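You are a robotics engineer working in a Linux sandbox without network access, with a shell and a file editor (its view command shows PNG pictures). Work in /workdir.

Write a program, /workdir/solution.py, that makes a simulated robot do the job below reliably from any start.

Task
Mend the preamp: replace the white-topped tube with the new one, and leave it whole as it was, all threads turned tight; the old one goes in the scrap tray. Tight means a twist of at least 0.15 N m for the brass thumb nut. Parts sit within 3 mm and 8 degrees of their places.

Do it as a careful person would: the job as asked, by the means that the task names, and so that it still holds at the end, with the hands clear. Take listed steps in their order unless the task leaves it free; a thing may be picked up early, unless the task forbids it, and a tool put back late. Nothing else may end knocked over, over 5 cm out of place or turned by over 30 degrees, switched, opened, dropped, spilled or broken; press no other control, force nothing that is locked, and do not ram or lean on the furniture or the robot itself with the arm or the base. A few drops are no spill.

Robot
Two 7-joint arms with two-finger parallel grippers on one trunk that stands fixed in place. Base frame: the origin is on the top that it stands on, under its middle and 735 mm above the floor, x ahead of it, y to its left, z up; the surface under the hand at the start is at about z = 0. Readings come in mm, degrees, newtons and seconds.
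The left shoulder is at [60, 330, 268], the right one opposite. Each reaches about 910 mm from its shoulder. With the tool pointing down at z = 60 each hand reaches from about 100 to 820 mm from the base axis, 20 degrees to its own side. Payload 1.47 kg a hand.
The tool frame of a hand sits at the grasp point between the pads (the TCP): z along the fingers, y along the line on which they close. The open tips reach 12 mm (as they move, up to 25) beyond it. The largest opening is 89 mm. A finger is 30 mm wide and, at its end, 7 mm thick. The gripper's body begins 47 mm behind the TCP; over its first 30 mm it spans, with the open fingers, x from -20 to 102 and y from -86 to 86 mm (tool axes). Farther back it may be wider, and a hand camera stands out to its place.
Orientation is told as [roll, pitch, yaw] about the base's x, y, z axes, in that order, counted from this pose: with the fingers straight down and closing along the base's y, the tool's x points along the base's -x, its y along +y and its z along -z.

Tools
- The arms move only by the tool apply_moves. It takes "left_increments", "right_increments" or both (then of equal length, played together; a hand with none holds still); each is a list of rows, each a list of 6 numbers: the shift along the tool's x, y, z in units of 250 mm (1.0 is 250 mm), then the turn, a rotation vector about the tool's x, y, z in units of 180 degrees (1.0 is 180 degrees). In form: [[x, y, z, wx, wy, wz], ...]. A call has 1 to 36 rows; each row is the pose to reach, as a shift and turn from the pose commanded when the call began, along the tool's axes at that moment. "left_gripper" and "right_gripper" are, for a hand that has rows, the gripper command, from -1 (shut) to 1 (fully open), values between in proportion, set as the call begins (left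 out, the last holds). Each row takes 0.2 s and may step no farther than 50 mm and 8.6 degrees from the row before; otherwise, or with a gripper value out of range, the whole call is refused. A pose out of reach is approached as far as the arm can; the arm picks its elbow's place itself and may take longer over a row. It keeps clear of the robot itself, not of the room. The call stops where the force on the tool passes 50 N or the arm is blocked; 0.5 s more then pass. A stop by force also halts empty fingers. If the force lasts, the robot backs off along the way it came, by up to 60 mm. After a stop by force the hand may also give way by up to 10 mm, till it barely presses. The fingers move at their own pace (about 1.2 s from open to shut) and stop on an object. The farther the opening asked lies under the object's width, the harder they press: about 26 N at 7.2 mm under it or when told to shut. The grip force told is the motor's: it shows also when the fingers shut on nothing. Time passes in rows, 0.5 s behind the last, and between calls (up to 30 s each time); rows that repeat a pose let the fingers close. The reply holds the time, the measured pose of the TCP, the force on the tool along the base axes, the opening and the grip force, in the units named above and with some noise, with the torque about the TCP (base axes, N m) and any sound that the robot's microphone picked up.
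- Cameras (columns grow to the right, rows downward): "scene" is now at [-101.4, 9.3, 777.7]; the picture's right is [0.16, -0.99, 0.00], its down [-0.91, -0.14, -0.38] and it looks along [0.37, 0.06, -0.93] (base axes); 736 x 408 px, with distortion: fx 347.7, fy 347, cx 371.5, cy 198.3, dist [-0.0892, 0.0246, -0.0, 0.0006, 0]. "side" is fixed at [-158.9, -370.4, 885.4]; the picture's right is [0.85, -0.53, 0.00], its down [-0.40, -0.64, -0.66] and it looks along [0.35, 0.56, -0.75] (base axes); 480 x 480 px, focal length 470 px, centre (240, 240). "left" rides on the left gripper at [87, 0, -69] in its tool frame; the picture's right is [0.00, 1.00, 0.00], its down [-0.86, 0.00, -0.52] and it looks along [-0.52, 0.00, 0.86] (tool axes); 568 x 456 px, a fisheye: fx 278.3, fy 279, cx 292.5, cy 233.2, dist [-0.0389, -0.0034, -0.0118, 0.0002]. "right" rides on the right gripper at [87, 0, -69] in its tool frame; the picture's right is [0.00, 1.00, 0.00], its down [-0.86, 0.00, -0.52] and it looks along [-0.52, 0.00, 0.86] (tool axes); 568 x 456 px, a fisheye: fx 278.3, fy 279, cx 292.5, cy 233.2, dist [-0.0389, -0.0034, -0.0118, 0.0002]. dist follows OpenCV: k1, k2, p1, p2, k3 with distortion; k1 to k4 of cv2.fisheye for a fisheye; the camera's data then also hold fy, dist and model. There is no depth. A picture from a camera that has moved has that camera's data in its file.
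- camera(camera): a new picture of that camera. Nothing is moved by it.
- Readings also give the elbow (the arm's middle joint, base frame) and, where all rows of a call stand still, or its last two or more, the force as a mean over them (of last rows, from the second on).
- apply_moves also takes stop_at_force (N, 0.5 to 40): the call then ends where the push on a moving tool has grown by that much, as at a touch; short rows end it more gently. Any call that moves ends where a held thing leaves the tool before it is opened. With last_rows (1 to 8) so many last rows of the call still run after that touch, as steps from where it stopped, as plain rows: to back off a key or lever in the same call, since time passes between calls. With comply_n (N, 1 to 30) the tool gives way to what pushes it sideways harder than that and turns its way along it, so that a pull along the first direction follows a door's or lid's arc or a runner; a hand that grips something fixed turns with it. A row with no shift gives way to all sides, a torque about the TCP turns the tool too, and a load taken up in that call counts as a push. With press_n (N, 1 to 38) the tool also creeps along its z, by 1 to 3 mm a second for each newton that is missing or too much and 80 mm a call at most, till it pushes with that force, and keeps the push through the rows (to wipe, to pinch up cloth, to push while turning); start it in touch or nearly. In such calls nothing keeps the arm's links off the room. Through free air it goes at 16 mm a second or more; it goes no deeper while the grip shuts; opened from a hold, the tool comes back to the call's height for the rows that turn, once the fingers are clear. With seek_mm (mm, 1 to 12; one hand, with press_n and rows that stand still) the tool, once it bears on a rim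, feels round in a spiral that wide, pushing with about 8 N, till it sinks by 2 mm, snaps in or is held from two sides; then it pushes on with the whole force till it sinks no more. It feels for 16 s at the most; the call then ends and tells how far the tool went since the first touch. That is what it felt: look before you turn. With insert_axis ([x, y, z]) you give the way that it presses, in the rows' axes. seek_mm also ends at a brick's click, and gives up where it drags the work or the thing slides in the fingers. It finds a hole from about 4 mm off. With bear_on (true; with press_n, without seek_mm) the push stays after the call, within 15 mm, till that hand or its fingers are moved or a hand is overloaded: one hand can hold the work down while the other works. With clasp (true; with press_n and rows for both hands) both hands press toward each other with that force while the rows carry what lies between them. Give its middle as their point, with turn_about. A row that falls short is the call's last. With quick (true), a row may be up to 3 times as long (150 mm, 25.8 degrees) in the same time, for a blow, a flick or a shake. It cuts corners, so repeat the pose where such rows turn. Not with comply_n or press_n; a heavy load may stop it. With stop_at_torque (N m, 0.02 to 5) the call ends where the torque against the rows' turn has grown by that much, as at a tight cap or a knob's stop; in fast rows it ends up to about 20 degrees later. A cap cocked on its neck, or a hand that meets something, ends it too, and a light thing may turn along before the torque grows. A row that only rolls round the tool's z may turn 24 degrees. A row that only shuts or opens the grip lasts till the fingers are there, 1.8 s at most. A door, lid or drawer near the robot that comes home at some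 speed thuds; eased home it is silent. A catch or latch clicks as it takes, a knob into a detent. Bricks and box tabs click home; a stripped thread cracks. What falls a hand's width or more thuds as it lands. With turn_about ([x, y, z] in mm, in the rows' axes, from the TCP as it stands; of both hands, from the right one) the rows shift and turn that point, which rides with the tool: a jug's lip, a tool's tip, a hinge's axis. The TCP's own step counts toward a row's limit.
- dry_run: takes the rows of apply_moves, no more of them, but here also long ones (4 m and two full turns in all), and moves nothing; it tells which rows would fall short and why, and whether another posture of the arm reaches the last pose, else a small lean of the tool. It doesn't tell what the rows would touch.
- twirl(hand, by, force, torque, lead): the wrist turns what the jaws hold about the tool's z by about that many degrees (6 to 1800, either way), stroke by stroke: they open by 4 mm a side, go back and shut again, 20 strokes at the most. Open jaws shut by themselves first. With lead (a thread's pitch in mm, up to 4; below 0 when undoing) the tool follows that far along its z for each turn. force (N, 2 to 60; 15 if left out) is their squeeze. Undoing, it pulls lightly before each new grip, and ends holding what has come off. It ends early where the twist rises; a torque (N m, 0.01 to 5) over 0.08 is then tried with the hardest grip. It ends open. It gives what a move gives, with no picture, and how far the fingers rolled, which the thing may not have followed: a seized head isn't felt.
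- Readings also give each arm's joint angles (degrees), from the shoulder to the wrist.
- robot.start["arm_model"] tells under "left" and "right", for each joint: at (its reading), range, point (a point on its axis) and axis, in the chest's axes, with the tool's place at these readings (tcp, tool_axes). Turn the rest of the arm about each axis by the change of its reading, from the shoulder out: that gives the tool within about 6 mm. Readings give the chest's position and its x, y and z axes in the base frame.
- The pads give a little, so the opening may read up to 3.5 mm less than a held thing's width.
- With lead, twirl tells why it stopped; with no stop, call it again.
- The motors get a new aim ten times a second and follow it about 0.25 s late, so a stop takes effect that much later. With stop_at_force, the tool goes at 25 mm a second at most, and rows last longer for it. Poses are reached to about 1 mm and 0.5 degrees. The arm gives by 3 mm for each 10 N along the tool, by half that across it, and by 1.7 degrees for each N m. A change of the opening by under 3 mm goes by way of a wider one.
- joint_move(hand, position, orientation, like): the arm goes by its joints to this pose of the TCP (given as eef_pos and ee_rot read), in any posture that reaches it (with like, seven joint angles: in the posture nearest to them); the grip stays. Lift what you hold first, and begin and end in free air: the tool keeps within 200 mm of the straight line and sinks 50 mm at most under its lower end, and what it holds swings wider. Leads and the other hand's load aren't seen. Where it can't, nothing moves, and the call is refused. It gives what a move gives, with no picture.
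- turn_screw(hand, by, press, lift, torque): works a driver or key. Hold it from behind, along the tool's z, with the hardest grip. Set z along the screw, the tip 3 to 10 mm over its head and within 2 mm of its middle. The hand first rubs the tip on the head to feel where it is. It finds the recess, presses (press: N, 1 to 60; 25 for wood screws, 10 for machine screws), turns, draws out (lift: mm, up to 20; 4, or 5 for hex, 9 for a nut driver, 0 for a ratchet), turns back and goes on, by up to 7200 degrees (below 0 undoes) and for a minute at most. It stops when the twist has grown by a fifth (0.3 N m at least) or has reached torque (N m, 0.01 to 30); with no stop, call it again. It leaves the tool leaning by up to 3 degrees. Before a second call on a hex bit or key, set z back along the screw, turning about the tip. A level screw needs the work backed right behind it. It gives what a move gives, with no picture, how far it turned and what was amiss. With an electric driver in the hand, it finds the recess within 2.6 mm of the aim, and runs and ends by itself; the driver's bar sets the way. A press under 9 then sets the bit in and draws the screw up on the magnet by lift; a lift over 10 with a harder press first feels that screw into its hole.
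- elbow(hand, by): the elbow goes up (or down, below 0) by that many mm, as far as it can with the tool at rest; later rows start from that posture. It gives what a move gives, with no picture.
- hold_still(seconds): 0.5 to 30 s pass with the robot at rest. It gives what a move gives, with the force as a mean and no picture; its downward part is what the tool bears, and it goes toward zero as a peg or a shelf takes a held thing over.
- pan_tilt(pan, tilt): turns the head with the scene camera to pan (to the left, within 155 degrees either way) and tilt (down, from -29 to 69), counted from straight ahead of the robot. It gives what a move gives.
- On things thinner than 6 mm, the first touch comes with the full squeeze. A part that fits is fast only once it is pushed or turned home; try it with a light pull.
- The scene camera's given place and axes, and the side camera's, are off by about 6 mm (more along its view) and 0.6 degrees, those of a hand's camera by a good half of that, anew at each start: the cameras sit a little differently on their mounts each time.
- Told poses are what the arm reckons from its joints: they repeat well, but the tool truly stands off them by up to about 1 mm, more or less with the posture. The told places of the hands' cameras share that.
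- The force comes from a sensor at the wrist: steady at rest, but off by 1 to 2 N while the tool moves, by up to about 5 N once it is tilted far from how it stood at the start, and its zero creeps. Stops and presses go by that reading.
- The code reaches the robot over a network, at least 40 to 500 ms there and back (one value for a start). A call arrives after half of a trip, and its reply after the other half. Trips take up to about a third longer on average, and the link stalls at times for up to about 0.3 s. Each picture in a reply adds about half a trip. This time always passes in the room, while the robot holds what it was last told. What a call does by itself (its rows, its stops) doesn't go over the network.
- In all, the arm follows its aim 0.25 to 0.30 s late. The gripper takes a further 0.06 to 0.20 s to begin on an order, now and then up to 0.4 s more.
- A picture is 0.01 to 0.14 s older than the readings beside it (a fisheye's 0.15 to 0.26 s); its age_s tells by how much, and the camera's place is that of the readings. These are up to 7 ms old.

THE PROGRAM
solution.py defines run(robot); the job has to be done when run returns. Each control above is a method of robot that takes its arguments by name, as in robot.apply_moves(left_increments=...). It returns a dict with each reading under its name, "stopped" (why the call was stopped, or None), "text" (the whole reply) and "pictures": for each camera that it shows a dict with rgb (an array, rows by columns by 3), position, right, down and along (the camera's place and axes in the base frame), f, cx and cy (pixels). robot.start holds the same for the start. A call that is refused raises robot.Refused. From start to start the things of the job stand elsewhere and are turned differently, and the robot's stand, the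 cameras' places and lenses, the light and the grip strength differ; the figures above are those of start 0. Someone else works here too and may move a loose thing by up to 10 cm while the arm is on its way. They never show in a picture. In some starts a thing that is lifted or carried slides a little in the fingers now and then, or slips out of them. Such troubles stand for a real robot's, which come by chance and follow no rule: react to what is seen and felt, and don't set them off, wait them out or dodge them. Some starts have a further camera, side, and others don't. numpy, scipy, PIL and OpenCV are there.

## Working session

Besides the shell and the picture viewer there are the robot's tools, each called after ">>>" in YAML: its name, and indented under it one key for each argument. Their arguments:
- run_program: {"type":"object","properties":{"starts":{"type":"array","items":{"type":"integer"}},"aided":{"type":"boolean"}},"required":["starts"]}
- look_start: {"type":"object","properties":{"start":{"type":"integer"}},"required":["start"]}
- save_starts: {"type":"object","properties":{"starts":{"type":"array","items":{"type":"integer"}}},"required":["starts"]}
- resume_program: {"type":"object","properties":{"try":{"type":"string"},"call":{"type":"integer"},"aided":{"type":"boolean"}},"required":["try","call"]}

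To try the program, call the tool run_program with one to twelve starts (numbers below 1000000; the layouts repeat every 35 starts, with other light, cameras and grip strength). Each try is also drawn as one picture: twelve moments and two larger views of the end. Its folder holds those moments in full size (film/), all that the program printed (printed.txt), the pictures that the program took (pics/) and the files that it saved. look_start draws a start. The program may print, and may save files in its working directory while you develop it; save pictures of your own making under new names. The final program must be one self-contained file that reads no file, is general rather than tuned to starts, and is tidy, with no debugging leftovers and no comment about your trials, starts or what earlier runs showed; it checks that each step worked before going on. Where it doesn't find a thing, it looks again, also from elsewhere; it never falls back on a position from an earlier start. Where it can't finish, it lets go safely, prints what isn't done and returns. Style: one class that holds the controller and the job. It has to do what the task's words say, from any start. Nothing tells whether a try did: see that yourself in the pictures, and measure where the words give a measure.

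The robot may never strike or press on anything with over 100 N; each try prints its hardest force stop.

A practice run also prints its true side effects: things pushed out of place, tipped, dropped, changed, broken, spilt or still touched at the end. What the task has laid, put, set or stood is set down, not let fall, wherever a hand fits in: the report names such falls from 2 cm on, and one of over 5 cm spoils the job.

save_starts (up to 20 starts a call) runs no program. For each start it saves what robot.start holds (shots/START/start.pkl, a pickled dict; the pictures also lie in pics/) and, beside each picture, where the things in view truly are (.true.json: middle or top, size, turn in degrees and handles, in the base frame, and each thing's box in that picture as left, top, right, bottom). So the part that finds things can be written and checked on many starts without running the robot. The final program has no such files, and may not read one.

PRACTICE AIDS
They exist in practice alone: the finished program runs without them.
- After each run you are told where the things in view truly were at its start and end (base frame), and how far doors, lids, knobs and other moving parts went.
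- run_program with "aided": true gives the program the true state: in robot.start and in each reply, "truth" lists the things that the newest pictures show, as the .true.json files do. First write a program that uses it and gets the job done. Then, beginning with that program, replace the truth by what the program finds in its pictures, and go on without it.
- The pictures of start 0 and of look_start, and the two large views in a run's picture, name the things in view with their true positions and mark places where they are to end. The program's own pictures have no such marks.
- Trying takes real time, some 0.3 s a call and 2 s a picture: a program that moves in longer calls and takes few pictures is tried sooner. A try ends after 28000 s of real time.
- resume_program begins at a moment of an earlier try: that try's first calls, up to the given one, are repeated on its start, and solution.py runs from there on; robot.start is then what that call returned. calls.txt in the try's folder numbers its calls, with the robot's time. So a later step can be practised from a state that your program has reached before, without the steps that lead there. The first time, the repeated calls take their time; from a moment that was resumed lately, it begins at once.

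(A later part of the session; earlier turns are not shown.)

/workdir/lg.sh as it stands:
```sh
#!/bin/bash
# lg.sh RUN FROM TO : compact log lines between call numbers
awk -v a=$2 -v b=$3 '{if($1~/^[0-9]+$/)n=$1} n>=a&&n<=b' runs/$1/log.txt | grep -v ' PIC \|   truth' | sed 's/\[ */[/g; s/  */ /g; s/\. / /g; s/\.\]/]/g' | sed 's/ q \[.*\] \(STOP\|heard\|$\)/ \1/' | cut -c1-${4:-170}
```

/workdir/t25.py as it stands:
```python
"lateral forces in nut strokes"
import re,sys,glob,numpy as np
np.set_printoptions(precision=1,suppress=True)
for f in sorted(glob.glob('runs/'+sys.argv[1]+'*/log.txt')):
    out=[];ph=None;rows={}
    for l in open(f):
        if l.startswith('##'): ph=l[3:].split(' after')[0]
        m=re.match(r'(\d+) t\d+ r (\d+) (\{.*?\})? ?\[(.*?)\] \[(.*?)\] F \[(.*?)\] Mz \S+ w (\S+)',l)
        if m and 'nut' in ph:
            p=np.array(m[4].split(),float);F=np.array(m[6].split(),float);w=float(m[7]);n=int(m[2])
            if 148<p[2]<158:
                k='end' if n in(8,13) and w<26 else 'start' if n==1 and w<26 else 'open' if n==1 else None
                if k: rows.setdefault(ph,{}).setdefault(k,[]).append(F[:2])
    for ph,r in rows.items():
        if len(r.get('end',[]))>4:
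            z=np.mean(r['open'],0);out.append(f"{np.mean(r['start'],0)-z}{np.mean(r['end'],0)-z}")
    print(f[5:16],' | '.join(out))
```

>>> run_program:
  starts: [82,83,84,85,86,87,88,89,90,91,92,93]
  aided: true

```text
start 82: the program ran to its end; ended at 1303 s after 681 calls; force stops 0; side effects: none; picture: runs/044_start82/film.png
truly, at the start (base frame, mm): tube cage middle [195.0, 150.0, 81.0], turned -90.0 degrees; tube middle [195.0, 176.0, 77.0], turned -90.0 degrees; tube middle [183.0, 373.0, 46.0], turned -111.0 degrees; brass thumb nut middle [195.0, 218.0, 129.0], turned -90.0 degrees; brass thumb nut middle [195.0, 82.0, 129.0], turned -90.0 degrees; white-topped tube middle [195.0, 124.0, 77.0], turned -90.0 degrees; scrap tray top [225.0, -227.0, 4.0], turned -82.0 degrees; teal band t-shirt middle [405.0, 572.0, 36.0], its own corners (two of the hem, then the upper outer ends) [[326.0, 572.0, 2.0], [398.0, 583.0, 2.0], [452.0, 479.0, 1.0], [350.0, 655.0, 1.0]], the middle of its top edge [487.0, 559.0, 5.0], 19% lying open; preamp leaflet middle [491.0, 94.0, 133.0], turned -82.0 degrees; tube preamp middle [219.0, 150.0, 72.0], turned -90.0 degrees; preamp board middle [225.0, 150.0, 12.0], turned -90.0 degrees
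truly, at the end (base frame, mm): tube cage middle [194.0, 151.0, 81.0], turned -91.0 degrees; tube middle [194.0, 177.0, 77.0], turned -90.0 degrees; tube middle [193.0, 125.0, 77.0], turned -91.0 degrees; brass thumb nut middle [194.0, 219.0, 129.0], turned 124.0 degrees; brass thumb nut middle [194.0, 83.0, 129.0], turned -123.0 degrees; white-topped tube middle [226.0, -220.0, 41.0], turned -90.0 degrees; scrap tray top [225.0, -227.0, 4.0], turned -82.0 degrees; preamp leaflet middle [491.0, 94.0, 133.0], turned -82.0 degrees; tube preamp middle [218.0, 151.0, 72.0], turned -90.0 degrees; orange band t-shirt middle [395.0, -272.0, 36.0], its own corners (two of the hem, then the upper outer ends) [[474.0, -272.0, 2.0], [402.0, -283.0, 2.0], [348.0, -179.0, 1.0], [450.0, -355.0, 1.0]], the middle of its top edge [313.0, -259.0, 5.0], 19% lying open; preamp board middle [225.0, 150.0, 12.0], turned -90.0 degrees; scrap tray middle [225.0, -227.0, 14.0], turned -82.0 degrees
The preamp is mended.

start 83: the program ran to its end; ended at 1459 s after 728 calls; force stops 0; side effects: none; picture: runs/044_start83/film.png
truly, at the start (base frame, mm): tube cage middle [245.0, 200.0, 81.0], turned -90.0 degrees; tube middle [245.0, 226.0, 77.0], turned -90.0 degrees; tube middle [193.0, 337.0, 46.0], turned 69.0 degrees; brass thumb nut middle [245.0, 268.0, 129.0], turned -90.0 degrees; brass thumb nut middle [245.0, 132.0, 129.0], turned -90.0 degrees; white-topped tube middle [245.0, 174.0, 77.0], turned -90.0 degrees; scrap tray top [280.0, -236.0, 4.0], turned -85.0 degrees; teal band t-shirt middle [455.0, 622.0, 36.0], its own corners (two of the hem, then the upper outer ends) [[376.0, 622.0, 2.0], [448.0, 633.0, 2.0], [502.0, 529.0, 1.0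], [400.0, 705.0, 1.0]], the middle of its top edge [537.0, 609.0, 5.0], 19% lying open; preamp leaflet middle [547.0, 203.0, 133.0], turned -82.0 degrees; tube preamp middle [269.0, 200.0, 72.0], turned -90.0 degrees; orange band t-shirt middle [445.0, -222.0, 36.0], its own corners (two of the hem, then the upper outer ends) [[524.0, -223.0, 2.0], [452.0, -233.0, 2.0], [398.0, -130.0, 1.0], [500.0, -305.0, 1.0]], the middle of its top edge [363.0, -209.0, 5.0], 19% lying open; preamp board middle [275.0, 200.0, 12.0], turned -90.0 degrees
truly, at the end (base frame, mm): tube cage middle [244.0, 199.0, 81.0], turned -90.0 degrees; tube middle [245.0, 226.0, 77.0], turned -90.0 degrees; tube middle [244.0, 174.0, 77.0], turned -92.0 degrees; brass thumb nut middle [245.0, 268.0, 129.0], turned 132.0 degrees; brass thumb nut middle [244.0, 132.0, 129.0], turned -124.0 degrees; white-topped tube middle [281.0, -231.0, 41.0], turned -90.0 degrees; scrap tray top [280.0, -236.0, 4.0], turned -85.0 degrees; orange band t-shirt middle [445.0, -222.0, 36.0], its own corners (two of the hem, then the upper outer ends) [[524.0, -223.0, 2.0], [452.0, -233.0, 2.0], [398.0, -130.0, 1.0], [500.0, -305.0, 1.0]], the middle of its top edge [363.0, -209.0, 5.0], 19% lying open; preamp leaflet middle [547.0, 203.0, 133.0], turned -82.0 degrees; tube preamp middle [269.0, 200.0, 72.0], turned -90.0 degrees; scrap tray middle [280.0, -236.0, 14.0], turned -85.0 degrees; preamp board middle [275.0, 200.0, 12.0], turned -90.0 degrees
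Trying to tighten the left nut: the fingers missed the left nut
The preamp is mended.

start 84: the program ran to its end; ended at 1245 s after 690 calls; force stops 0; side effects: none; picture: runs/044_start84/film.png
truly, at the start (base frame, mm): tube cage middle [245.0, 200.0, 81.0], turned -90.0 degrees; tube middle [245.0, 226.0, 77.0], turned -90.0 degrees; tube middle [308.0, 421.0, 46.0], turned 90.0 degrees; brass thumb nut middle [245.0, 268.0, 129.0], turned -90.0 degrees; brass thumb nut middle [245.0, 132.0, 129.0], turned -90.0 degrees; white-topped tube middle [245.0, 174.0, 77.0], turned -90.0 degrees; scrap tray top [252.0, -216.0, 4.0], turned -84.0 degrees; teal band t-shirt middle [455.0, 622.0, 36.0], its own corners (two of the hem, then the upper outer ends) [[376.0, 622.0, 2.0], [448.0, 633.0, 2.0], [502.0, 529.0, 1.0], [400.0, 705.0, 1.0]], the middle of its top edge [537.0, 609.0, 5.0], 19% lying open; preamp leaflet middle [523.0, 228.0, 133.0], turned -103.0 degrees; tube preamp middle [269.0, 200.0, 72.0], turned -90.0 degrees; preamp board middle [275.0, 200.0, 12.0], turned -90.0 degrees
truly, at the end (base frame, mm): tube cage middle [244.0, 199.0, 81.0], turned -90.0 degrees; tube middle [244.0, 226.0, 77.0], turned -90.0 degrees; tube middle [244.0, 174.0, 77.0], turned -94.0 degrees; brass thumb nut middle [244.0, 268.0, 129.0], turned -47.0 degrees; brass thumb nut middle [244.0, 132.0, 129.0], turned -126.0 degrees; white-topped tube middle [254.0, -214.0, 41.0], turned -90.0 degrees; scrap tray top [252.0, -216.0, 4.0], turned -84.0 degrees; orange band t-shirt middle [445.0, -222.0, 36.0], its own corners (two of the hem, then the upper outer ends) [[524.0, -223.0, 2.0], [452.0, -233.0, 2.0], [398.0, -130.0, 1.0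], [500.0, -305.0, 1.0]], the middle of its top edge [363.0, -209.0, 5.0], 19% lying open; preamp leaflet middle [523.0, 228.0, 133.0], turned -103.0 degrees; tube preamp middle [268.0, 200.0, 72.0], turned -90.0 degrees; scrap tray middle [252.0, -216.0, 14.0], turned -84.0 degrees; preamp board middle [275.0, 200.0, 12.0], turned -90.0 degrees
The preamp is mended.

start 85: the program ran to its end; ended at 1306 s after 662 calls; force stops 0; side effects: none; picture: runs/044_start85/film.png
truly, at the start (base frame, mm): tube cage middle [245.0, 200.0, 81.0], turned -90.0 degrees; tube middle [245.0, 226.0, 77.0], turned -90.0 degrees; tube middle [246.0, 472.0, 37.0], turned -96.0 degrees; brass thumb nut middle [245.0, 268.0, 129.0], turned -90.0 degrees; brass thumb nut middle [245.0, 132.0, 129.0], turned -90.0 degrees; white-topped tube middle [245.0, 174.0, 77.0], turned -90.0 degrees; scrap tray top [215.0, -212.0, 4.0], turned -94.0 degrees; tube preamp middle [269.0, 200.0, 72.0], turned -90.0 degrees; preamp leaflet middle [569.0, 107.0, 133.0], turned -90.0 degrees; preamp board middle [275.0, 200.0, 12.0], turned -90.0 degrees; teal band t-shirt middle [455.0, 622.0, 36.0], its own corners (two of the hem, then the upper outer ends) [[376.0, 622.0, 2.0], [448.0, 633.0, 2.0], [502.0, 529.0, 1.0], [400.0, 705.0, 1.0]], the middle of its top edge [537.0, 609.0, 5.0], 19% lying open
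truly, at the end (base frame, mm): tube cage middle [245.0, 200.0, 81.0], turned -90.0 degrees; tube middle [246.0, 227.0, 77.0], turned -90.0 degrees; tube middle [246.0, 175.0, 77.0], turned -92.0 degrees; brass thumb nut middle [246.0, 269.0, 129.0], turned -57.0 degrees; brass thumb nut middle [246.0, 133.0, 129.0], turned -121.0 degrees; white-topped tube middle [215.0, -206.0, 41.0], turned -90.0 degrees; scrap tray top [215.0, -212.0, 4.0], turned -94.0 degrees; preamp leaflet middle [569.0, 107.0, 133.0], turned -90.0 degrees; orange band t-shirt middle [445.0, -222.0, 36.0], its own corners (two of the hem, then the upper outer ends) [[524.0, -223.0, 2.0], [452.0, -233.0, 2.0], [398.0, -130.0, 1.0], [500.0, -305.0, 1.0]], the middle of its top edge [363.0, -209.0, 5.0], 19% lying open; tube preamp middle [270.0, 201.0, 72.0], turned -90.0 degrees; scrap tray middle [215.0, -212.0, 14.0], turned -94.0 degrees; preamp board middle [275.0, 200.0, 12.0], turned -90.0 degrees
The preamp is mended.

start 86: the program ran to its end; ended at 1387 s after 693 calls; force stops 0; side effects: none; picture: runs/044_start86/film.png
truly, at the start (base frame, mm): tube cage middle [245.0, 200.0, 81.0], turned -90.0 degrees; tube middle [245.0, 226.0, 77.0], turned -90.0 degrees; tube middle [303.0, 434.0, 46.0], turned 39.0 degrees; brass thumb nut middle [245.0, 268.0, 129.0], turned -90.0 degrees; brass thumb nut middle [245.0, 132.0, 129.0], turned -90.0 degrees; white-topped tube middle [245.0, 174.0, 77.0], turned -90.0 degrees; scrap tray top [203.0, -225.0, 4.0], turned -102.0 degrees; preamp leaflet middle [541.0, 129.0, 133.0], turned -101.0 degrees; tube preamp middle [269.0, 200.0, 72.0], turned -90.0 degrees; preamp board middle [275.0, 200.0,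 12.0], turned -90.0 degrees; teal band t-shirt middle [455.0, 622.0, 36.0], its own corners (two of the hem, then the upper outer ends) [[376.0, 622.0, 2.0], [448.0, 633.0, 2.0], [502.0, 529.0, 1.0], [400.0, 705.0, 1.0]], the middle of its top edge [537.0, 609.0, 5.0], 19% lying open
truly, at the end (base frame, mm): tube cage middle [245.0, 198.0, 81.0], turned -90.0 degrees; tube middle [246.0, 225.0, 77.0], turned -90.0 degrees; tube middle [246.0, 173.0, 77.0], turned -93.0 degrees; brass thumb nut middle [246.0, 267.0, 129.0], turned -57.0 degrees; brass thumb nut middle [246.0, 131.0, 129.0], turned -144.0 degrees; white-topped tube middle [204.0, -227.0, 41.0], turned -90.0 degrees; scrap tray top [203.0, -225.0, 4.0], turned -102.0 degrees; preamp leaflet middle [541.0, 129.0, 133.0], turned -101.0 degrees; orange band t-shirt middle [445.0, -222.0, 36.0], its own corners (two of the hem, then the upper outer ends) [[524.0, -223.0, 2.0], [452.0, -233.0, 2.0], [398.0, -130.0, 1.0], [500.0, -305.0, 1.0]], the middle of its top edge [363.0, -209.0, 5.0], 19% lying open; tube preamp middle [270.0, 199.0, 72.0], turned -90.0 degrees; scrap tray middle [203.0, -225.0, 14.0], turned -102.0 degrees; preamp board middle [275.0, 200.0, 12.0], turned -90.0 degrees
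Trying to tighten the right nut: the right nut isn't where it was
The preamp is mended.

start 87: the program ran to its end; ended at 1470 s after 692 calls; force stops 0; side effects: none; picture: runs/044_start87/film.png
truly, at the start (base frame, mm): tube cage middle [245.0, 200.0, 81.0], turned -90.0 degrees; tube middle [245.0, 226.0, 77.0], turned -90.0 degrees; tube middle [336.0, 345.0, 46.0], turned 129.0 degrees; brass thumb nut middle [245.0, 268.0, 129.0], turned -90.0 degrees; brass thumb nut middle [245.0, 132.0, 129.0], turned -90.0 degrees; white-topped tube middle [245.0, 174.0, 77.0], turned -90.0 degrees; scrap tray top [261.0, -214.0, 4.0], turned -95.0 degrees; preamp leaflet middle [500.0, 97.0, 133.0], turned -92.0 degrees; tube preamp middle [269.0, 200.0, 72.0], turned -90.0 degrees; preamp board middle [275.0, 200.0, 12.0], turned -90.0 degrees
truly, at the end (base frame, mm): tube cage middle [245.0, 201.0, 81.0], turned -90.0 degrees; tube middle [245.0, 226.0, 77.0], turned -90.0 degrees; tube middle [245.0, 174.0, 77.0], turned -87.0 degrees; brass thumb nut middle [245.0, 268.0, 129.0], turned -56.0 degrees; brass thumb nut middle [245.0, 132.0, 129.0], turned 145.0 degrees; white-topped tube middle [263.0, -206.0, 41.0], turned -90.0 degrees; scrap tray top [261.0, -214.0, 4.0], turned -95.0 degrees; preamp leaflet middle [500.0, 97.0, 133.0], turned -92.0 degrees; orange band t-shirt middle [445.0, -222.0, 36.0], its own corners (two of the hem, then the upper outer ends) [[524.0, -223.0, 2.0], [452.0, -233.0, 2.0], [398.0, -130.0, 1.0], [500.0, -305.0, 1.0]], the middle of its top edge [363.0, -209.0, 5.0], 19% lying open; scrap tray middle [261.0, -214.0, 14.0], turned -95.0 degrees; tube preamp middle [269.0, 200.0, 72.0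], turned -90.0 degrees; preamp board middle [275.0, 200.0, 12.0], turned -90.0 degrees
Trying to tighten the right nut: the fingers missed the right nut
The preamp is mended.

start 88: the program ran to its end; ended at 1443 s after 736 calls; force stops 0; side effects: none; picture: runs/044_start88/film.png
truly, at the start (base frame, mm): tube cage middle [195.0, 150.0, 81.0], turned -90.0 degrees; tube middle [195.0, 176.0, 77.0], turned -90.0 degrees; tube middle [209.0, 291.0, 23.0], turned -39.0 degrees; brass thumb nut middle [195.0, 218.0, 129.0], turned -90.0 degrees; brass thumb nut middle [195.0, 82.0, 129.0], turned -90.0 degrees; white-topped tube middle [195.0, 124.0, 77.0], turned -90.0 degrees; scrap tray top [222.0, -291.0, 4.0], turned -96.0 degrees; preamp leaflet middle [505.0, 98.0, 133.0], turned -89.0 degrees; teal band t-shirt middle [405.0, 572.0, 36.0], its own corners (two of the hem, then the upper outer ends) [[326.0, 572.0, 2.0], [398.0, 583.0, 2.0], [452.0, 479.0, 1.0], [350.0, 655.0, 1.0]], the middle of its top edge [487.0, 559.0, 5.0], 19% lying open; tube preamp middle [219.0, 150.0, 72.0], turned -90.0 degrees; orange band t-shirt middle [395.0, -272.0, 36.0], its own corners (two of the hem, then the upper outer ends) [[474.0, -273.0, 2.0], [402.0, -283.0, 2.0], [348.0, -180.0, 1.0], [450.0, -355.0, 1.0]], the middle of its top edge [313.0, -259.0, 5.0], 19% lying open; preamp board middle [225.0, 150.0, 12.0], turned -90.0 degrees
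truly, at the end (base frame, mm): tube cage middle [194.0, 148.0, 81.0], turned -89.0 degrees; tube middle [194.0, 174.0, 77.0], turned -90.0 degrees; tube middle [193.0, 122.0, 78.0], turned -86.0 degrees; brass thumb nut middle [194.0, 216.0, 129.0], turned 127.0 degrees; brass thumb nut middle [194.0, 80.0, 129.0], turned -120.0 degrees; white-topped tube middle [226.0, -284.0, 41.0], turned -90.0 degrees; scrap tray top [222.0, -291.0, 4.0], turned -96.0 degrees; preamp leaflet middle [505.0, 98.0, 133.0], turned -89.0 degrees; tube preamp middle [218.0, 149.0, 72.0], turned -90.0 degrees; orange band t-shirt middle [395.0, -272.0, 36.0], its own corners (two of the hem, then the upper outer ends) [[474.0, -273.0, 2.0], [402.0, -283.0, 2.0], [348.0, -180.0, 1.0], [450.0, -355.0, 1.0]], the middle of its top edge [313.0, -259.0, 5.0], 19% lying open; preamp board middle [225.0, 149.0, 12.0], turned -90.0 degrees
The preamp is mended.

start 89: the program ran to its end; ended at 1321 s after 651 calls; force stops 0; side effects: none; picture: runs/044_start89/film.png
truly, at the start (base frame, mm): tube cage middle [245.0, 200.0, 81.0], turned -90.0 degrees; tube middle [245.0, 226.0, 77.0], turned -90.0 degrees; tube middle [175.0, 349.0, 37.0], turned -117.0 degrees; brass thumb nut middle [245.0, 268.0, 129.0], turned -90.0 degrees; brass thumb nut middle [245.0, 132.0, 129.0], turned -90.0 degrees; white-topped tube middle [245.0, 174.0, 77.0], turned -90.0 degrees; scrap tray top [232.0, -238.0, 4.0], turned -109.0 degrees; teal band t-shirt middle [455.0, 622.0, 36.0], its own corners (two of the hem, then the upper outer ends) [[376.0, 622.0, 2.0], [448.0, 633.0, 2.0], [502.0, 529.0, 1.0], [400.0, 705.0, 1.0]], the middle of its top edge [537.0, 609.0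, 5.0], 19% lying open; preamp leaflet middle [510.0, 232.0, 133.0], turned -84.0 degrees; orange band t-shirt middle [445.0, -222.0, 36.0], its own corners (two of the hem, then the upper outer ends) [[524.0, -223.0, 2.0], [452.0, -233.0, 2.0], [398.0, -130.0, 1.0], [500.0, -305.0, 1.0]], the middle of its top edge [363.0, -209.0, 5.0], 19% lying open; tube preamp middle [269.0, 200.0, 72.0], turned -90.0 degrees
truly, at the end (base frame, mm): tube cage middle [246.0, 199.0, 81.0], turned -90.0 degrees; tube middle [245.0, 226.0, 77.0], turned -90.0 degrees; tube middle [246.0, 174.0, 77.0], turned -92.0 degrees; brass thumb nut middle [245.0, 268.0, 129.0], turned 126.0 degrees; brass thumb nut middle [245.0, 132.0, 129.0], turned -126.0 degrees; white-topped tube middle [231.0, -233.0, 41.0], turned -90.0 degrees; scrap tray top [232.0, -238.0, 4.0], turned -109.0 degrees; orange band t-shirt middle [445.0, -222.0, 36.0], its own corners (two of the hem, then the upper outer ends) [[524.0, -223.0, 2.0], [452.0, -233.0, 2.0], [398.0, -130.0, 1.0], [500.0, -305.0, 1.0]], the middle of its top edge [363.0, -209.0, 5.0], 19% lying open; preamp leaflet middle [510.0, 232.0, 133.0], turned -84.0 degrees; tube preamp middle [269.0, 200.0, 72.0], turned -90.0 degrees; scrap tray middle [232.0, -238.0, 14.0], turned -109.0 degrees; preamp board middle [275.0, 200.0, 12.0], turned -90.0 degrees
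The preamp is mended.

start 90: the program ran to its end; ended at 1465 s after 664 calls; force stops 0; side effects: none; picture: runs/044_start90/film.png
truly, at the start (base frame, mm): tube cage middle [245.0, 200.0, 81.0], turned -90.0 degrees; tube middle [245.0, 226.0, 77.0], turned -90.0 degrees; tube middle [270.0, 429.0, 46.0], turned -169.0 degrees; brass thumb nut middle [245.0, 268.0, 129.0], turned -90.0 degrees; brass thumb nut middle [245.0, 132.0, 129.0], turned -90.0 degrees; white-topped tube middle [245.0, 174.0, 77.0], turned -90.0 degrees; scrap tray top [255.0, -212.0, 4.0], turned -94.0 degrees; preamp leaflet middle [528.0, 138.0, 133.0], turned -92.0 degrees; orange band t-shirt middle [445.0, -222.0, 36.0], its own corners (two of the hem, then the upper outer ends) [[524.0, -223.0, 2.0], [452.0, -233.0, 2.0], [398.0, -130.0, 1.0], [500.0, -305.0, 1.0]], the middle of its top edge [363.0, -209.0, 5.0], 19% lying open; teal band t-shirt middle [455.0, 622.0, 36.0], its own corners (two of the hem, then the upper outer ends) [[376.0, 622.0, 2.0], [448.0, 633.0, 2.0], [502.0, 529.0, 1.0], [400.0, 705.0, 1.0]], the middle of its top edge [537.0, 609.0, 5.0], 19% lying open; tube preamp middle [269.0, 200.0, 72.0], turned -90.0 degrees; preamp board middle [275.0, 200.0, 12.0], turned -90.0 degrees; scrap tray middle [255.0, -212.0, 14.0], turned -94.0 degrees
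truly, at the end (base frame, mm): tube cage middle [244.0, 199.0, 81.0], turned -90.0 degrees; tube middle [245.0, 226.0, 77.0], turned -90.0 degrees; tube middle [245.0, 174.0, 77.0], turned -88.0 degrees; brass thumb nut middle [245.0, 268.0, 129.0], turned -50.0 degrees; brass thumb nut middle [244.0, 132.0, 129.0], turned -124.0 degrees; white-topped tube middle [256.0, -206.0, 41.0], turned -90.0 degrees; scrap tray top [255.0, -212.0, 4.0], turned -94.0 degrees; preamp leaflet middle [528.0, 138.0, 133.0], turned -92.0 degrees; orange band t-shirt middle [445.0, -222.0, 36.0], its own corners (two of the hem, then the upper outer ends) [[524.0, -223.0, 2.0], [452.0, -233.0, 2.0], [398.0, -130.0, 1.0], [500.0, -305.0, 1.0]], the middle of its top edge [363.0, -209.0, 5.0], 19% lying open; scrap tray middle [255.0, -212.0, 14.0], turned -94.0 degrees; tube preamp middle [269.0, 200.0, 72.0], turned -90.0 degrees; preamp board middle [275.0, 200.0, 12.0], turned -90.0 degrees
The preamp is mended.

start 91: the program ran to its end; ended at 1316 s after 712 calls; force stops 0; side effects: none; picture: runs/044_start91/film.png
truly, at the start (base frame, mm): tube cage middle [245.0, 200.0, 81.0], turned -90.0 degrees; tube middle [245.0, 226.0, 77.0], turned -90.0 degrees; tube middle [259.0, 462.0, 37.0], turned 83.0 degrees; brass thumb nut middle [245.0, 268.0, 129.0], turned -90.0 degrees; brass thumb nut middle [245.0, 132.0, 129.0], turned -90.0 degrees; white-topped tube middle [245.0, 174.0, 77.0], turned -90.0 degrees; scrap tray top [247.0, -226.0, 4.0], turned -69.0 degrees; preamp leaflet middle [552.0, 108.0, 133.0], turned -103.0 degrees; tube preamp middle [269.0, 200.0, 72.0], turned -90.0 degrees; orange band t-shirt middle [445.0, -222.0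, 36.0], its own corners (two of the hem, then the upper outer ends) [[524.0, -223.0, 2.0], [452.0, -233.0, 2.0], [398.0, -130.0, 1.0], [500.0, -305.0, 1.0]], the middle of its top edge [363.0, -209.0, 5.0], 19% lying open; preamp board middle [275.0, 200.0, 12.0], turned -90.0 degrees; teal band t-shirt middle [455.0, 622.0, 36.0], its own corners (two of the hem, then the upper outer ends) [[376.0, 622.0, 2.0], [448.0, 633.0, 2.0], [502.0, 529.0, 1.0], [400.0, 705.0, 1.0]], the middle of its top edge [537.0, 609.0, 5.0], 19% lying open
truly, at the end (base frame, mm): tube cage middle [246.0, 199.0, 81.0], turned -90.0 degrees; tube middle [246.0, 226.0, 77.0], turned -90.0 degrees; tube middle [246.0, 174.0, 77.0], turned -91.0 degrees; brass thumb nut middle [246.0, 268.0, 129.0], turned 132.0 degrees; brass thumb nut middle [246.0, 132.0, 129.0], turned -122.0 degrees; white-topped tube middle [248.0, -223.0, 41.0], turned -90.0 degrees; scrap tray top [247.0, -226.0, 4.0], turned -69.0 degrees; preamp leaflet middle [552.0, 108.0, 133.0], turned -103.0 degrees; orange band t-shirt middle [445.0, -222.0, 36.0], its own corners (two of the hem, then the upper outer ends) [[524.0, -223.0, 2.0], [452.0, -233.0, 2.0], [398.0, -130.0, 1.0], [500.0, -305.0, 1.0]], the middle of its top edge [363.0, -209.0, 5.0], 19% lying open; tube preamp middle [270.0, 200.0, 72.0], turned -90.0 degrees; scrap tray middle [247.0, -226.0, 14.0], turned -69.0 degrees; preamp board middle [275.0, 200.0, 12.0], turned -90.0 degrees
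The preamp is mended.

start 92: the program ran to its end; ended at 1347 s after 698 calls; force stops 0; side effects: none; picture: runs/044_start92/film.png
truly, at the start (base frame, mm): tube cage middle [245.0, 200.0, 81.0], turned -90.0 degrees; tube middle [245.0, 226.0, 77.0], turned -90.0 degrees; tube middle [244.0, 339.0, 23.0], turned -36.0 degrees; brass thumb nut middle [245.0, 268.0, 129.0], turned -90.0 degrees; brass thumb nut middle [245.0, 132.0, 129.0], turned -90.0 degrees; white-topped tube middle [245.0, 174.0, 77.0], turned -90.0 degrees; scrap tray top [257.0, -227.0, 4.0], turned -113.0 degrees; preamp leaflet middle [503.0, 109.0, 133.0], turned -91.0 degrees; teal band t-shirt middle [455.0, 622.0, 36.0], its own corners (two of the hem, then the upper outer ends) [[376.0, 622.0, 2.0], [448.0, 633.0, 2.0], [502.0, 529.0, 1.0], [400.0, 705.0, 1.0]], the middle of its top edge [537.0, 609.0, 5.0], 19% lying open; tube preamp middle [269.0, 200.0, 72.0], turned -90.0 degrees; orange band t-shirt middle [445.0, -222.0, 36.0], its own corners (two of the hem, then the upper outer ends) [[524.0, -223.0, 2.0], [452.0, -233.0, 2.0], [398.0, -130.0, 1.0], [500.0, -305.0, 1.0]], the middle of its top edge [363.0, -209.0, 5.0], 19% lying open
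truly, at the end (base frame, mm): tube cage middle [244.0, 199.0, 81.0], turned -90.0 degrees; tube middle [245.0, 226.0, 77.0], turned -90.0 degrees; tube middle [244.0, 174.0, 77.0], turned -93.0 degrees; brass thumb nut middle [245.0, 268.0, 129.0], turned 132.0 degrees; brass thumb nut middle [244.0, 132.0, 129.0], turned -129.0 degrees; white-topped tube middle [257.0, -220.0, 41.0], turned -91.0 degrees; scrap tray top [257.0, -227.0, 4.0], turned -113.0 degrees; preamp leaflet middle [503.0, 109.0, 133.0], turned -91.0 degrees; orange band t-shirt middle [445.0, -222.0, 36.0], its own corners (two of the hem, then the upper outer ends) [[524.0, -223.0, 2.0], [452.0, -233.0, 2.0], [398.0, -130.0, 1.0], [500.0, -305.0, 1.0]], the middle of its top edge [363.0, -209.0, 5.0], 19% lying open; tube preamp middle [268.0, 200.0, 72.0], turned -90.0 degrees; scrap tray middle [257.0, -227.0, 14.0], turned -113.0 degrees; preamp board middle [275.0, 200.0, 12.0], turned -90.0 degrees
The preamp is mended.

start 93: the program ran to its end; ended at 1285 s after 655 calls; force stops 0; side effects: none; picture: runs/044_start93/film.png
truly, at the start (base frame, mm): tube cage middle [195.0, 150.0, 81.0], turned -90.0 degrees; tube middle [195.0, 176.0, 77.0], turned -90.0 degrees; tube middle [95.0, 142.0, 37.0], turned 117.0 degrees; brass thumb nut middle [195.0, 218.0, 129.0], turned -90.0 degrees; brass thumb nut middle [195.0, 82.0, 129.0], turned -90.0 degrees; white-topped tube middle [195.0, 124.0, 77.0], turned -90.0 degrees; scrap tray top [215.0, -288.0, 4.0], turned -84.0 degrees; preamp leaflet middle [502.0, 63.0, 133.0], turned -73.0 degrees; teal band t-shirt middle [405.0, 572.0, 36.0], its own corners (two of the hem, then the upper outer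 ends) [[326.0, 572.0, 2.0], [398.0, 583.0, 2.0], [452.0, 479.0, 1.0], [350.0, 655.0, 1.0]], the middle of its top edge [487.0, 559.0, 5.0], 19% lying open; tube preamp middle [219.0, 150.0, 72.0], turned -90.0 degrees; preamp board middle [225.0, 150.0, 12.0], turned -90.0 degrees; orange band t-shirt middle [395.0, -272.0, 36.0], its own corners (two of the hem, then the upper outer ends) [[474.0, -273.0, 2.0], [402.0, -283.0, 2.0], [348.0, -180.0, 1.0], [450.0, -355.0, 1.0]], the middle of its top edge [313.0, -259.0, 5.0], 19% lying open
truly, at the end (base frame, mm): tube cage middle [194.0, 150.0, 81.0], turned -90.0 degrees; tube middle [194.0, 176.0, 77.0], turned -90.0 degrees; tube middle [194.0, 124.0, 77.0], turned -92.0 degrees; brass thumb nut middle [195.0, 218.0, 129.0], turned -55.0 degrees; brass thumb nut middle [194.0, 82.0, 129.0], turned -121.0 degrees; white-topped tube middle [213.0, -281.0, 41.0], turned -105.0 degrees; scrap tray top [215.0, -288.0, 4.0], turned -84.0 degrees; preamp leaflet middle [502.0, 63.0, 133.0], turned -73.0 degrees; tube preamp middle [218.0, 150.0, 72.0], turned -90.0 degrees; orange band t-shirt middle [395.0, -272.0, 36.0], its own corners (two of the hem, then the upper outer ends) [[474.0, -273.0, 2.0], [402.0, -283.0, 2.0], [348.0, -180.0, 1.0], [450.0, -355.0, 1.0]], the middle of its top edge [313.0, -259.0, 5.0], 19% lying open; preamp board middle [225.0, 150.0, 12.0], turned -90.0 degrees
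The preamp is mended.
```

```bash
cd /workdir; python3 t25.py 044; n=$(grep '^## put the cage back' runs/044_start88/log.txt | sed 's/.*call \([0-9]*\).*/\1/'); ./lg.sh 044_start88 $((n-32)) $n 170; for s in 83 86 87; do grep -B7 -A4 '^!!' runs/044_start$s/log.txt | grep -v PIC | sed 's/ q \[.*\]//; s/  */ /g' | cut -c1-330; done
```

```text
044_start82 [ 0.3 -0.1][ 0.3 -0.4] | [-0.3  0.1][0.2 0. ] | [0.7 0.4][ 0.1 -0.1] | [ 0.1 -0.1][ 0.3 -0.1]
044_start83 [0.1 0. ][0.  0.3] | [-0.2 -0.3][0.3 0. ] | [0.8 0.5][-0.1  0.1] | [0. 0.][0.1 0.2]
044_start84 [0.1 0.2][ 0.1 -0.1] | [0.2 0. ][ 0.1 -0. ] | [0.5 0.3][-0.  -0.1] | [0.3 0.2][ 0.  -0.1]
044_start85 [-0.5 -0.3][-0.2  0.1] | [0.  0.1][-0.  -0.3] | [-0.4 -0.2][-0.2 -0.2] | [-0.2 -0.2][-0.1  0. ]
044_start86 [-0.   0.1][-0.1  0.4] | [-0.8 -0.3][-0.   0.1] | [-0.2 -0.1][-0.1  0. ] | [0.2 0.2][-0.1  0.5]
044_start87 [ 0.  -0.1][ 0.1 -0.2] | [0.2 0.1][0.1 0.2] | [-0.1  0.1][ 0.  -0.2] | [0. 0.][0.3 0. ]
044_start88 [-0.2 -0.1][0.2 0.1] | [0.2 0.1][0.  0.2] | [0.1 0. ][0.  0.2] | [0.2 0.1][0.2 0.2]
044_start89 [-0.3 -0.2][-0.   0.1] | [-0.3  0.1][-0.  -0.1] | [-0.1 -0.2][-0.2 -0.1] | [0.5 0.1][-0.2  0.1]
044_start90 [-0.2 -0.1][-0.   0.1] | [-0.3 -0.2][0.1 0.1] | [0.4 0.1][-0.1 -0.1] | [0.3 0.2][-0.1  0. ]
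044_start91 [-0.4 -0.1][-0.1  0.3] | [-0.5 -0.2][-0.   0.2] | [0.2 0.2][-0.1  0. ] | [-0. -0.][-0.1  0.1]
044_start92 [-0.1 -0. ][0.1 0.1] | [0.1 0.2][0.2 0.3] | [0.3 0.3][ 0.1 -0.1] | [-0.4 -0.2][0.2 0.2]
044_start93 [-0.2 -0.1][ 0.1 -0. ] | [0.2 0.1][-0.  -0.3] | [-0.1 -0.1][0.1 0.1] | [0.  0.1][0.3 0.3]
402 t833 r 14 [214.1 149.2 223.5] [-0 -0 -180] F [0.4 0.6 0 ] Mz 0.01 w 88.8 
403 t834 r 1 [214 149.2 223.3] [-0 -0 -180] F [0.5 0.3 0 ] Mz 0.01 w 88.8 
406 t838 r 15 [194.3 128.7 223.1] [0 0 90] F [0.5 0.4 0.4] Mz 0.01 w 88.8 
407 t839 r 1 [194.3 128.8 223.2] [0 0 90] F [0.8 0.4 0.4] Mz 0.01 w 88.8 
 = fit_place [193.54, 148.97, 0.73] 0.73
 = fit_tube [193.11, 121.64, 77.0] 0.21
 = mark_bearing 173.59
410 t842 r 1 {'gripper': -0.06} [194.3 128.8 223.1] [0 0 90] F [0.8 0.3 0.4] Mz 0.0 w 42.3 
411 t847 r 22 [194.2 124 180.7] [0 -0 -117] F [0.2 0.2 0.3] Mz 0.01 w 42.3 
412 t848 r 4 [193.7 123.2 174.7] [0 -0 -96] F [0.4 0.3 0 ] Mz 0.02 w 42.3 
413 t852 r 14 {'stop_at_force': 8} [193.3 123 104.5] [-0 -0 -96] F [0.5 0.6 0.5] Mz 0.02 w 42.3 
414 t854 r 1 {'gripper': -1.0} [193.3 123.1 104.8] [-0 -0 -96] F [-0.1 0.9 0.3] Mz 0.01 w 27.3 
415 t855 r 3 {'stop_at_torque': 0.15} [193.6 123 104.8] [-0 -0 -90] F [0.4 0.4 0.7] Mz 0.0 w 27.3 
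416 t856 r 1 {'gripper': -0.12} [193.6 123 104.8] [-0 -0 -89] F [0.4 0.3 0.2] Mz 0.02 w 38.7 
417 t858 r 5 [194 122.9 174.7] [-0 0 -89] F [0.6 0.3 -0.2] Mz 0.01 w 38.7 
419 t860 r 1 {'gripper': 1.0} [194 122.9 174.7] [-0 0 -89] F [0.4 0.3 -0.2] Mz 0.0 w 88.8 
420 t863 r 14 [173.8 149.7 223.5] [0 0 0] F [0.5 0.2 0 ] Mz 0.0 w 88.8 
421 t864 r 1 [173.9 149.6 223.5] [0 0 0] F [0.5 0.4 -0.2] Mz 0.01 w 88.8 
424 t868 r 14 [193.7 169 223.4] [0 0 -90] F [0.2 0.2 0.3] Mz 0.01 w 88.8 
425 t869 r 1 [193.5 168.9 223.4] [0 0 -90] F [0.3 0.2 0.1] Mz 0.0 w 88.8 
428 t873 r 14 [212.6 148.5 222.7] [0 -0 -180] F [0.5 0.3 -0.1] Mz 0.01 w 88.8 
429 t874 r 1 [212.6 148.5 222.6] [0 -0 -180] F [0.3 0.6 0.2] Mz 0.01 w 88.8 
432 t878 r 15 [193.8 129 223 ] [-0 -0 90] F [0.2 0.3 0.2] Mz 0.02 w 88.8 
433 t878 r 1 [193.9 129 223 ] [-0 -0 90] F [0.1 0.5 0.1] Mz 0.01 w 88.8 
 = fit_place [193.46, 148.9, 0.73] 0.72
 = fit_tube [193.13, 121.46, 77.0] 0.2
 = mark_bearing -179.34
## put the cage back after call 434 05:50:23 preamp [193.5 148.9 0.7]
532 t1051 r 22 [259.2 43.1 140. ] [ 0. 0. -152.] F [ 0. -0.9 -0.1] Mz -0.01 w 40.1 
533 t1054 r 10 [284.7 40.5 107.4] [ -0. -0. 150.] F [ 0.4 -0.5 -0.1] Mz 0.01 w 40.1 
534 t1055 r 1 [284.7 40.5 107.6] [ -0. -0. 150.] F [ 0.5 -1. -0.2] Mz 0.01 w 40.1 
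 = climb [284.52, 41.14, 16.62] 0.87
536 t1059 r 14 {'stop_at_force': 8} [285.4 41.1 37.6] [ -0. -0. 150.] F [ 0. -0.8 0. ] Mz 0.01 w 40.1 
537 t1060 r 1 {'gripper': -1.0} [285.4 41. 37.3] [ -0. -0. 150.] F [ 0.1 -0.9 0.1] Mz 0.01 w 0.0 
!! the fingers missed the left nut
 truth [(tube cage, 244, 199, 81, -90, 0), (tube, 245, 226, 77, -90, 0), (tube, 244, 174, 77, -92, 0), (brass thu, 236, 70, 16, 135, 0), (brass thu, 245, 132, 129, -120, 0), (white-top, 281, -231, 41, -90, 0), (scrap tra, 280, -236, 4, -85, None), (tube prea, 269, 200, 72, -90, 0), (preamp bo, 275, 200, 12, -90, 0), (scrap tra, 
## let go after call 537 05:52:24 preamp [244.4 199. -0.1]
538 t1062 r 5 [284.4 40.6 107.8] [ -0. -0. 150.] F [ 0.2 -0.9 -0.3] Mz 0.0 w 0.0 
 truth [(tube cage, 244, 199, 81, -90, 0), (tube, 245, 226, 77, -90, 0), (tube, 244, 174, 77, -92, 0), (brass thu, 236, 70, 16, 135, 0), (brass thu, 245, 132, 129, -120, 0), (white-top, 281, -231, 41, -90, 0), (scrap tra, 280, -236, 4, -85, None), (tube prea, 269, 200, 72, -90, 0), (preamp bo, 275, 200, 12, -90, 0), (scrap tra, 
 = climb [341.0, 41.15, 15.5] 0.72
433 t860 r 15 {'stop_at_force': 8} [340.2 41.6 46. ] [ -0. -0. -15.] F [0.6 0.7 0.5] Mz -0.01 w 39.6 STOP stopped in row 15 (right hand): the force on the tool changed by as much as was asked; the commanded pose now 
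434 t862 r 5 [339.8 39.8 106.5] [ -0. 0. -15.] F [ 0.2 0.4 -0.1] Mz -0.02 w 39.6 
436 t865 r 8 [334.8 37.7 106.9] [ 0. -0. 30.] F [0.1 0.4 0.1] Mz -0.02 w 39.6 
437 t866 r 1 [334.8 37.6 106.6] [ 0. -0. 30.] F [0. 0.4 0.1] Mz -0.02 w 39.6 
 = climb [341.56, 39.97, 15.5] -0.18
!! the right nut isn't where it was
 truth [(tube cage, 245, 199, 81, -90, 0), (tube, 245, 226, 77, -90, 0), (tube, 246, 174, 77, -93, 0), (brass thu, 286, 42, 16, -45, 0), (brass thu, 334, 11, 16, 66, 0), (white-top, 204, -227, 41, -90, 0), (scrap tra, 203, -225, 4, -102, None), (tube prea, 269, 200, 72, -90, 0), (preamp bo, 275, 200, 12, -90, 0), (scrap tra, 203
## let go after call 438 05:49:39 preamp [245.2 198. 0. ]
439 t868 r 5 [334.6 37.3 176.6] [ 0. -0. 30.] F [ 0.2 0.4 -0.3] Mz -0.02 w 39.6 
 truth [(tube cage, 245, 199, 81, -90, 0), (tube, 245, 226, 77, -90, 0), (tube, 246, 174, 77, -93, 0), (brass thu, 286, 42, 16, -45, 0), (brass thu, 334, 11, 16, 66, 0), (white-top, 204, -227, 41, -90, 0), (scrap tra, 203, -225, 4, -102, None), (tube prea, 269, 200, 72, -90, 0), (preamp bo, 275, 200, 12, -90, 0), (scrap tra, 203
418 t880 r 1 {'gripper': -0.1} [249.2 42. 115.7] [ 0. -0. 0.] F [0.9 0.1 1.1] Mz 0.01 w 40.0 
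419 t882 r 6 [338.7 41.3 107.2] [ -0. 0. -15.] F [0.8 0.1 0.5] Mz 0.01 w 40.0 
420 t883 r 1 [339. 41.4 107.5] [ -0. 0. -15.] F [1. 0.2 0.3] Mz 0.01 w 40.0 
 = climb [339.47, 41.87, 16.62] 0.77
422 t887 r 14 {'stop_at_force': 8} [339.3 42.5 37.2] [ -0. 0. -15.] F [ 0.8 -0.1 0.8] Mz 0.02 w 40.0 
423 t889 r 1 {'gripper': -1.0} [339.4 42.4 37.4] [ -0. 0. -15.] F [0.7 0.1 0.9] Mz 0.02 w 0.0 
!! the fingers missed the right nut
 truth [(tube cage, 245, 200, 81, -90, 0), (tube, 245, 226, 77, -90, 0), (tube, 245, 174, 77, -87, 0), (brass thu, 286, 42, 16, -44, 0), (brass thu, 303, -6, 16, 71, 0), (white-top, 263, -206, 41, -90, 0), (scrap tra, 261, -214, 4, -95, None), (tube prea, 269, 200, 72, -90, 0), (preamp bo, 275, 200, 12, -90, 0), (scrap tra, 261,
## let go after call 423 05:49:09 preamp [244.3 200.3 0.1]
424 t891 r 5 [339.4 42. 107.2] [ 0. 0. -15.] F [0.7 0.3 0.4] Mz 0.02 w 0.0 
 truth [(tube cage, 245, 200, 81, -90, 0), (tube, 245, 226, 77, -90, 0), (tube, 245, 174, 77, -87, 0), (brass thu, 286, 42, 16, -44, 0), (brass thu, 303, -6, 16, 71, 0), (white-top, 263, -206, 41, -90, 0), (scrap tra, 261, -214, 4, -95, None), (tube prea, 269, 200, 72, -90, 0), (preamp bo, 275, 200, 12, -90, 0), (scrap tra, 261,
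```

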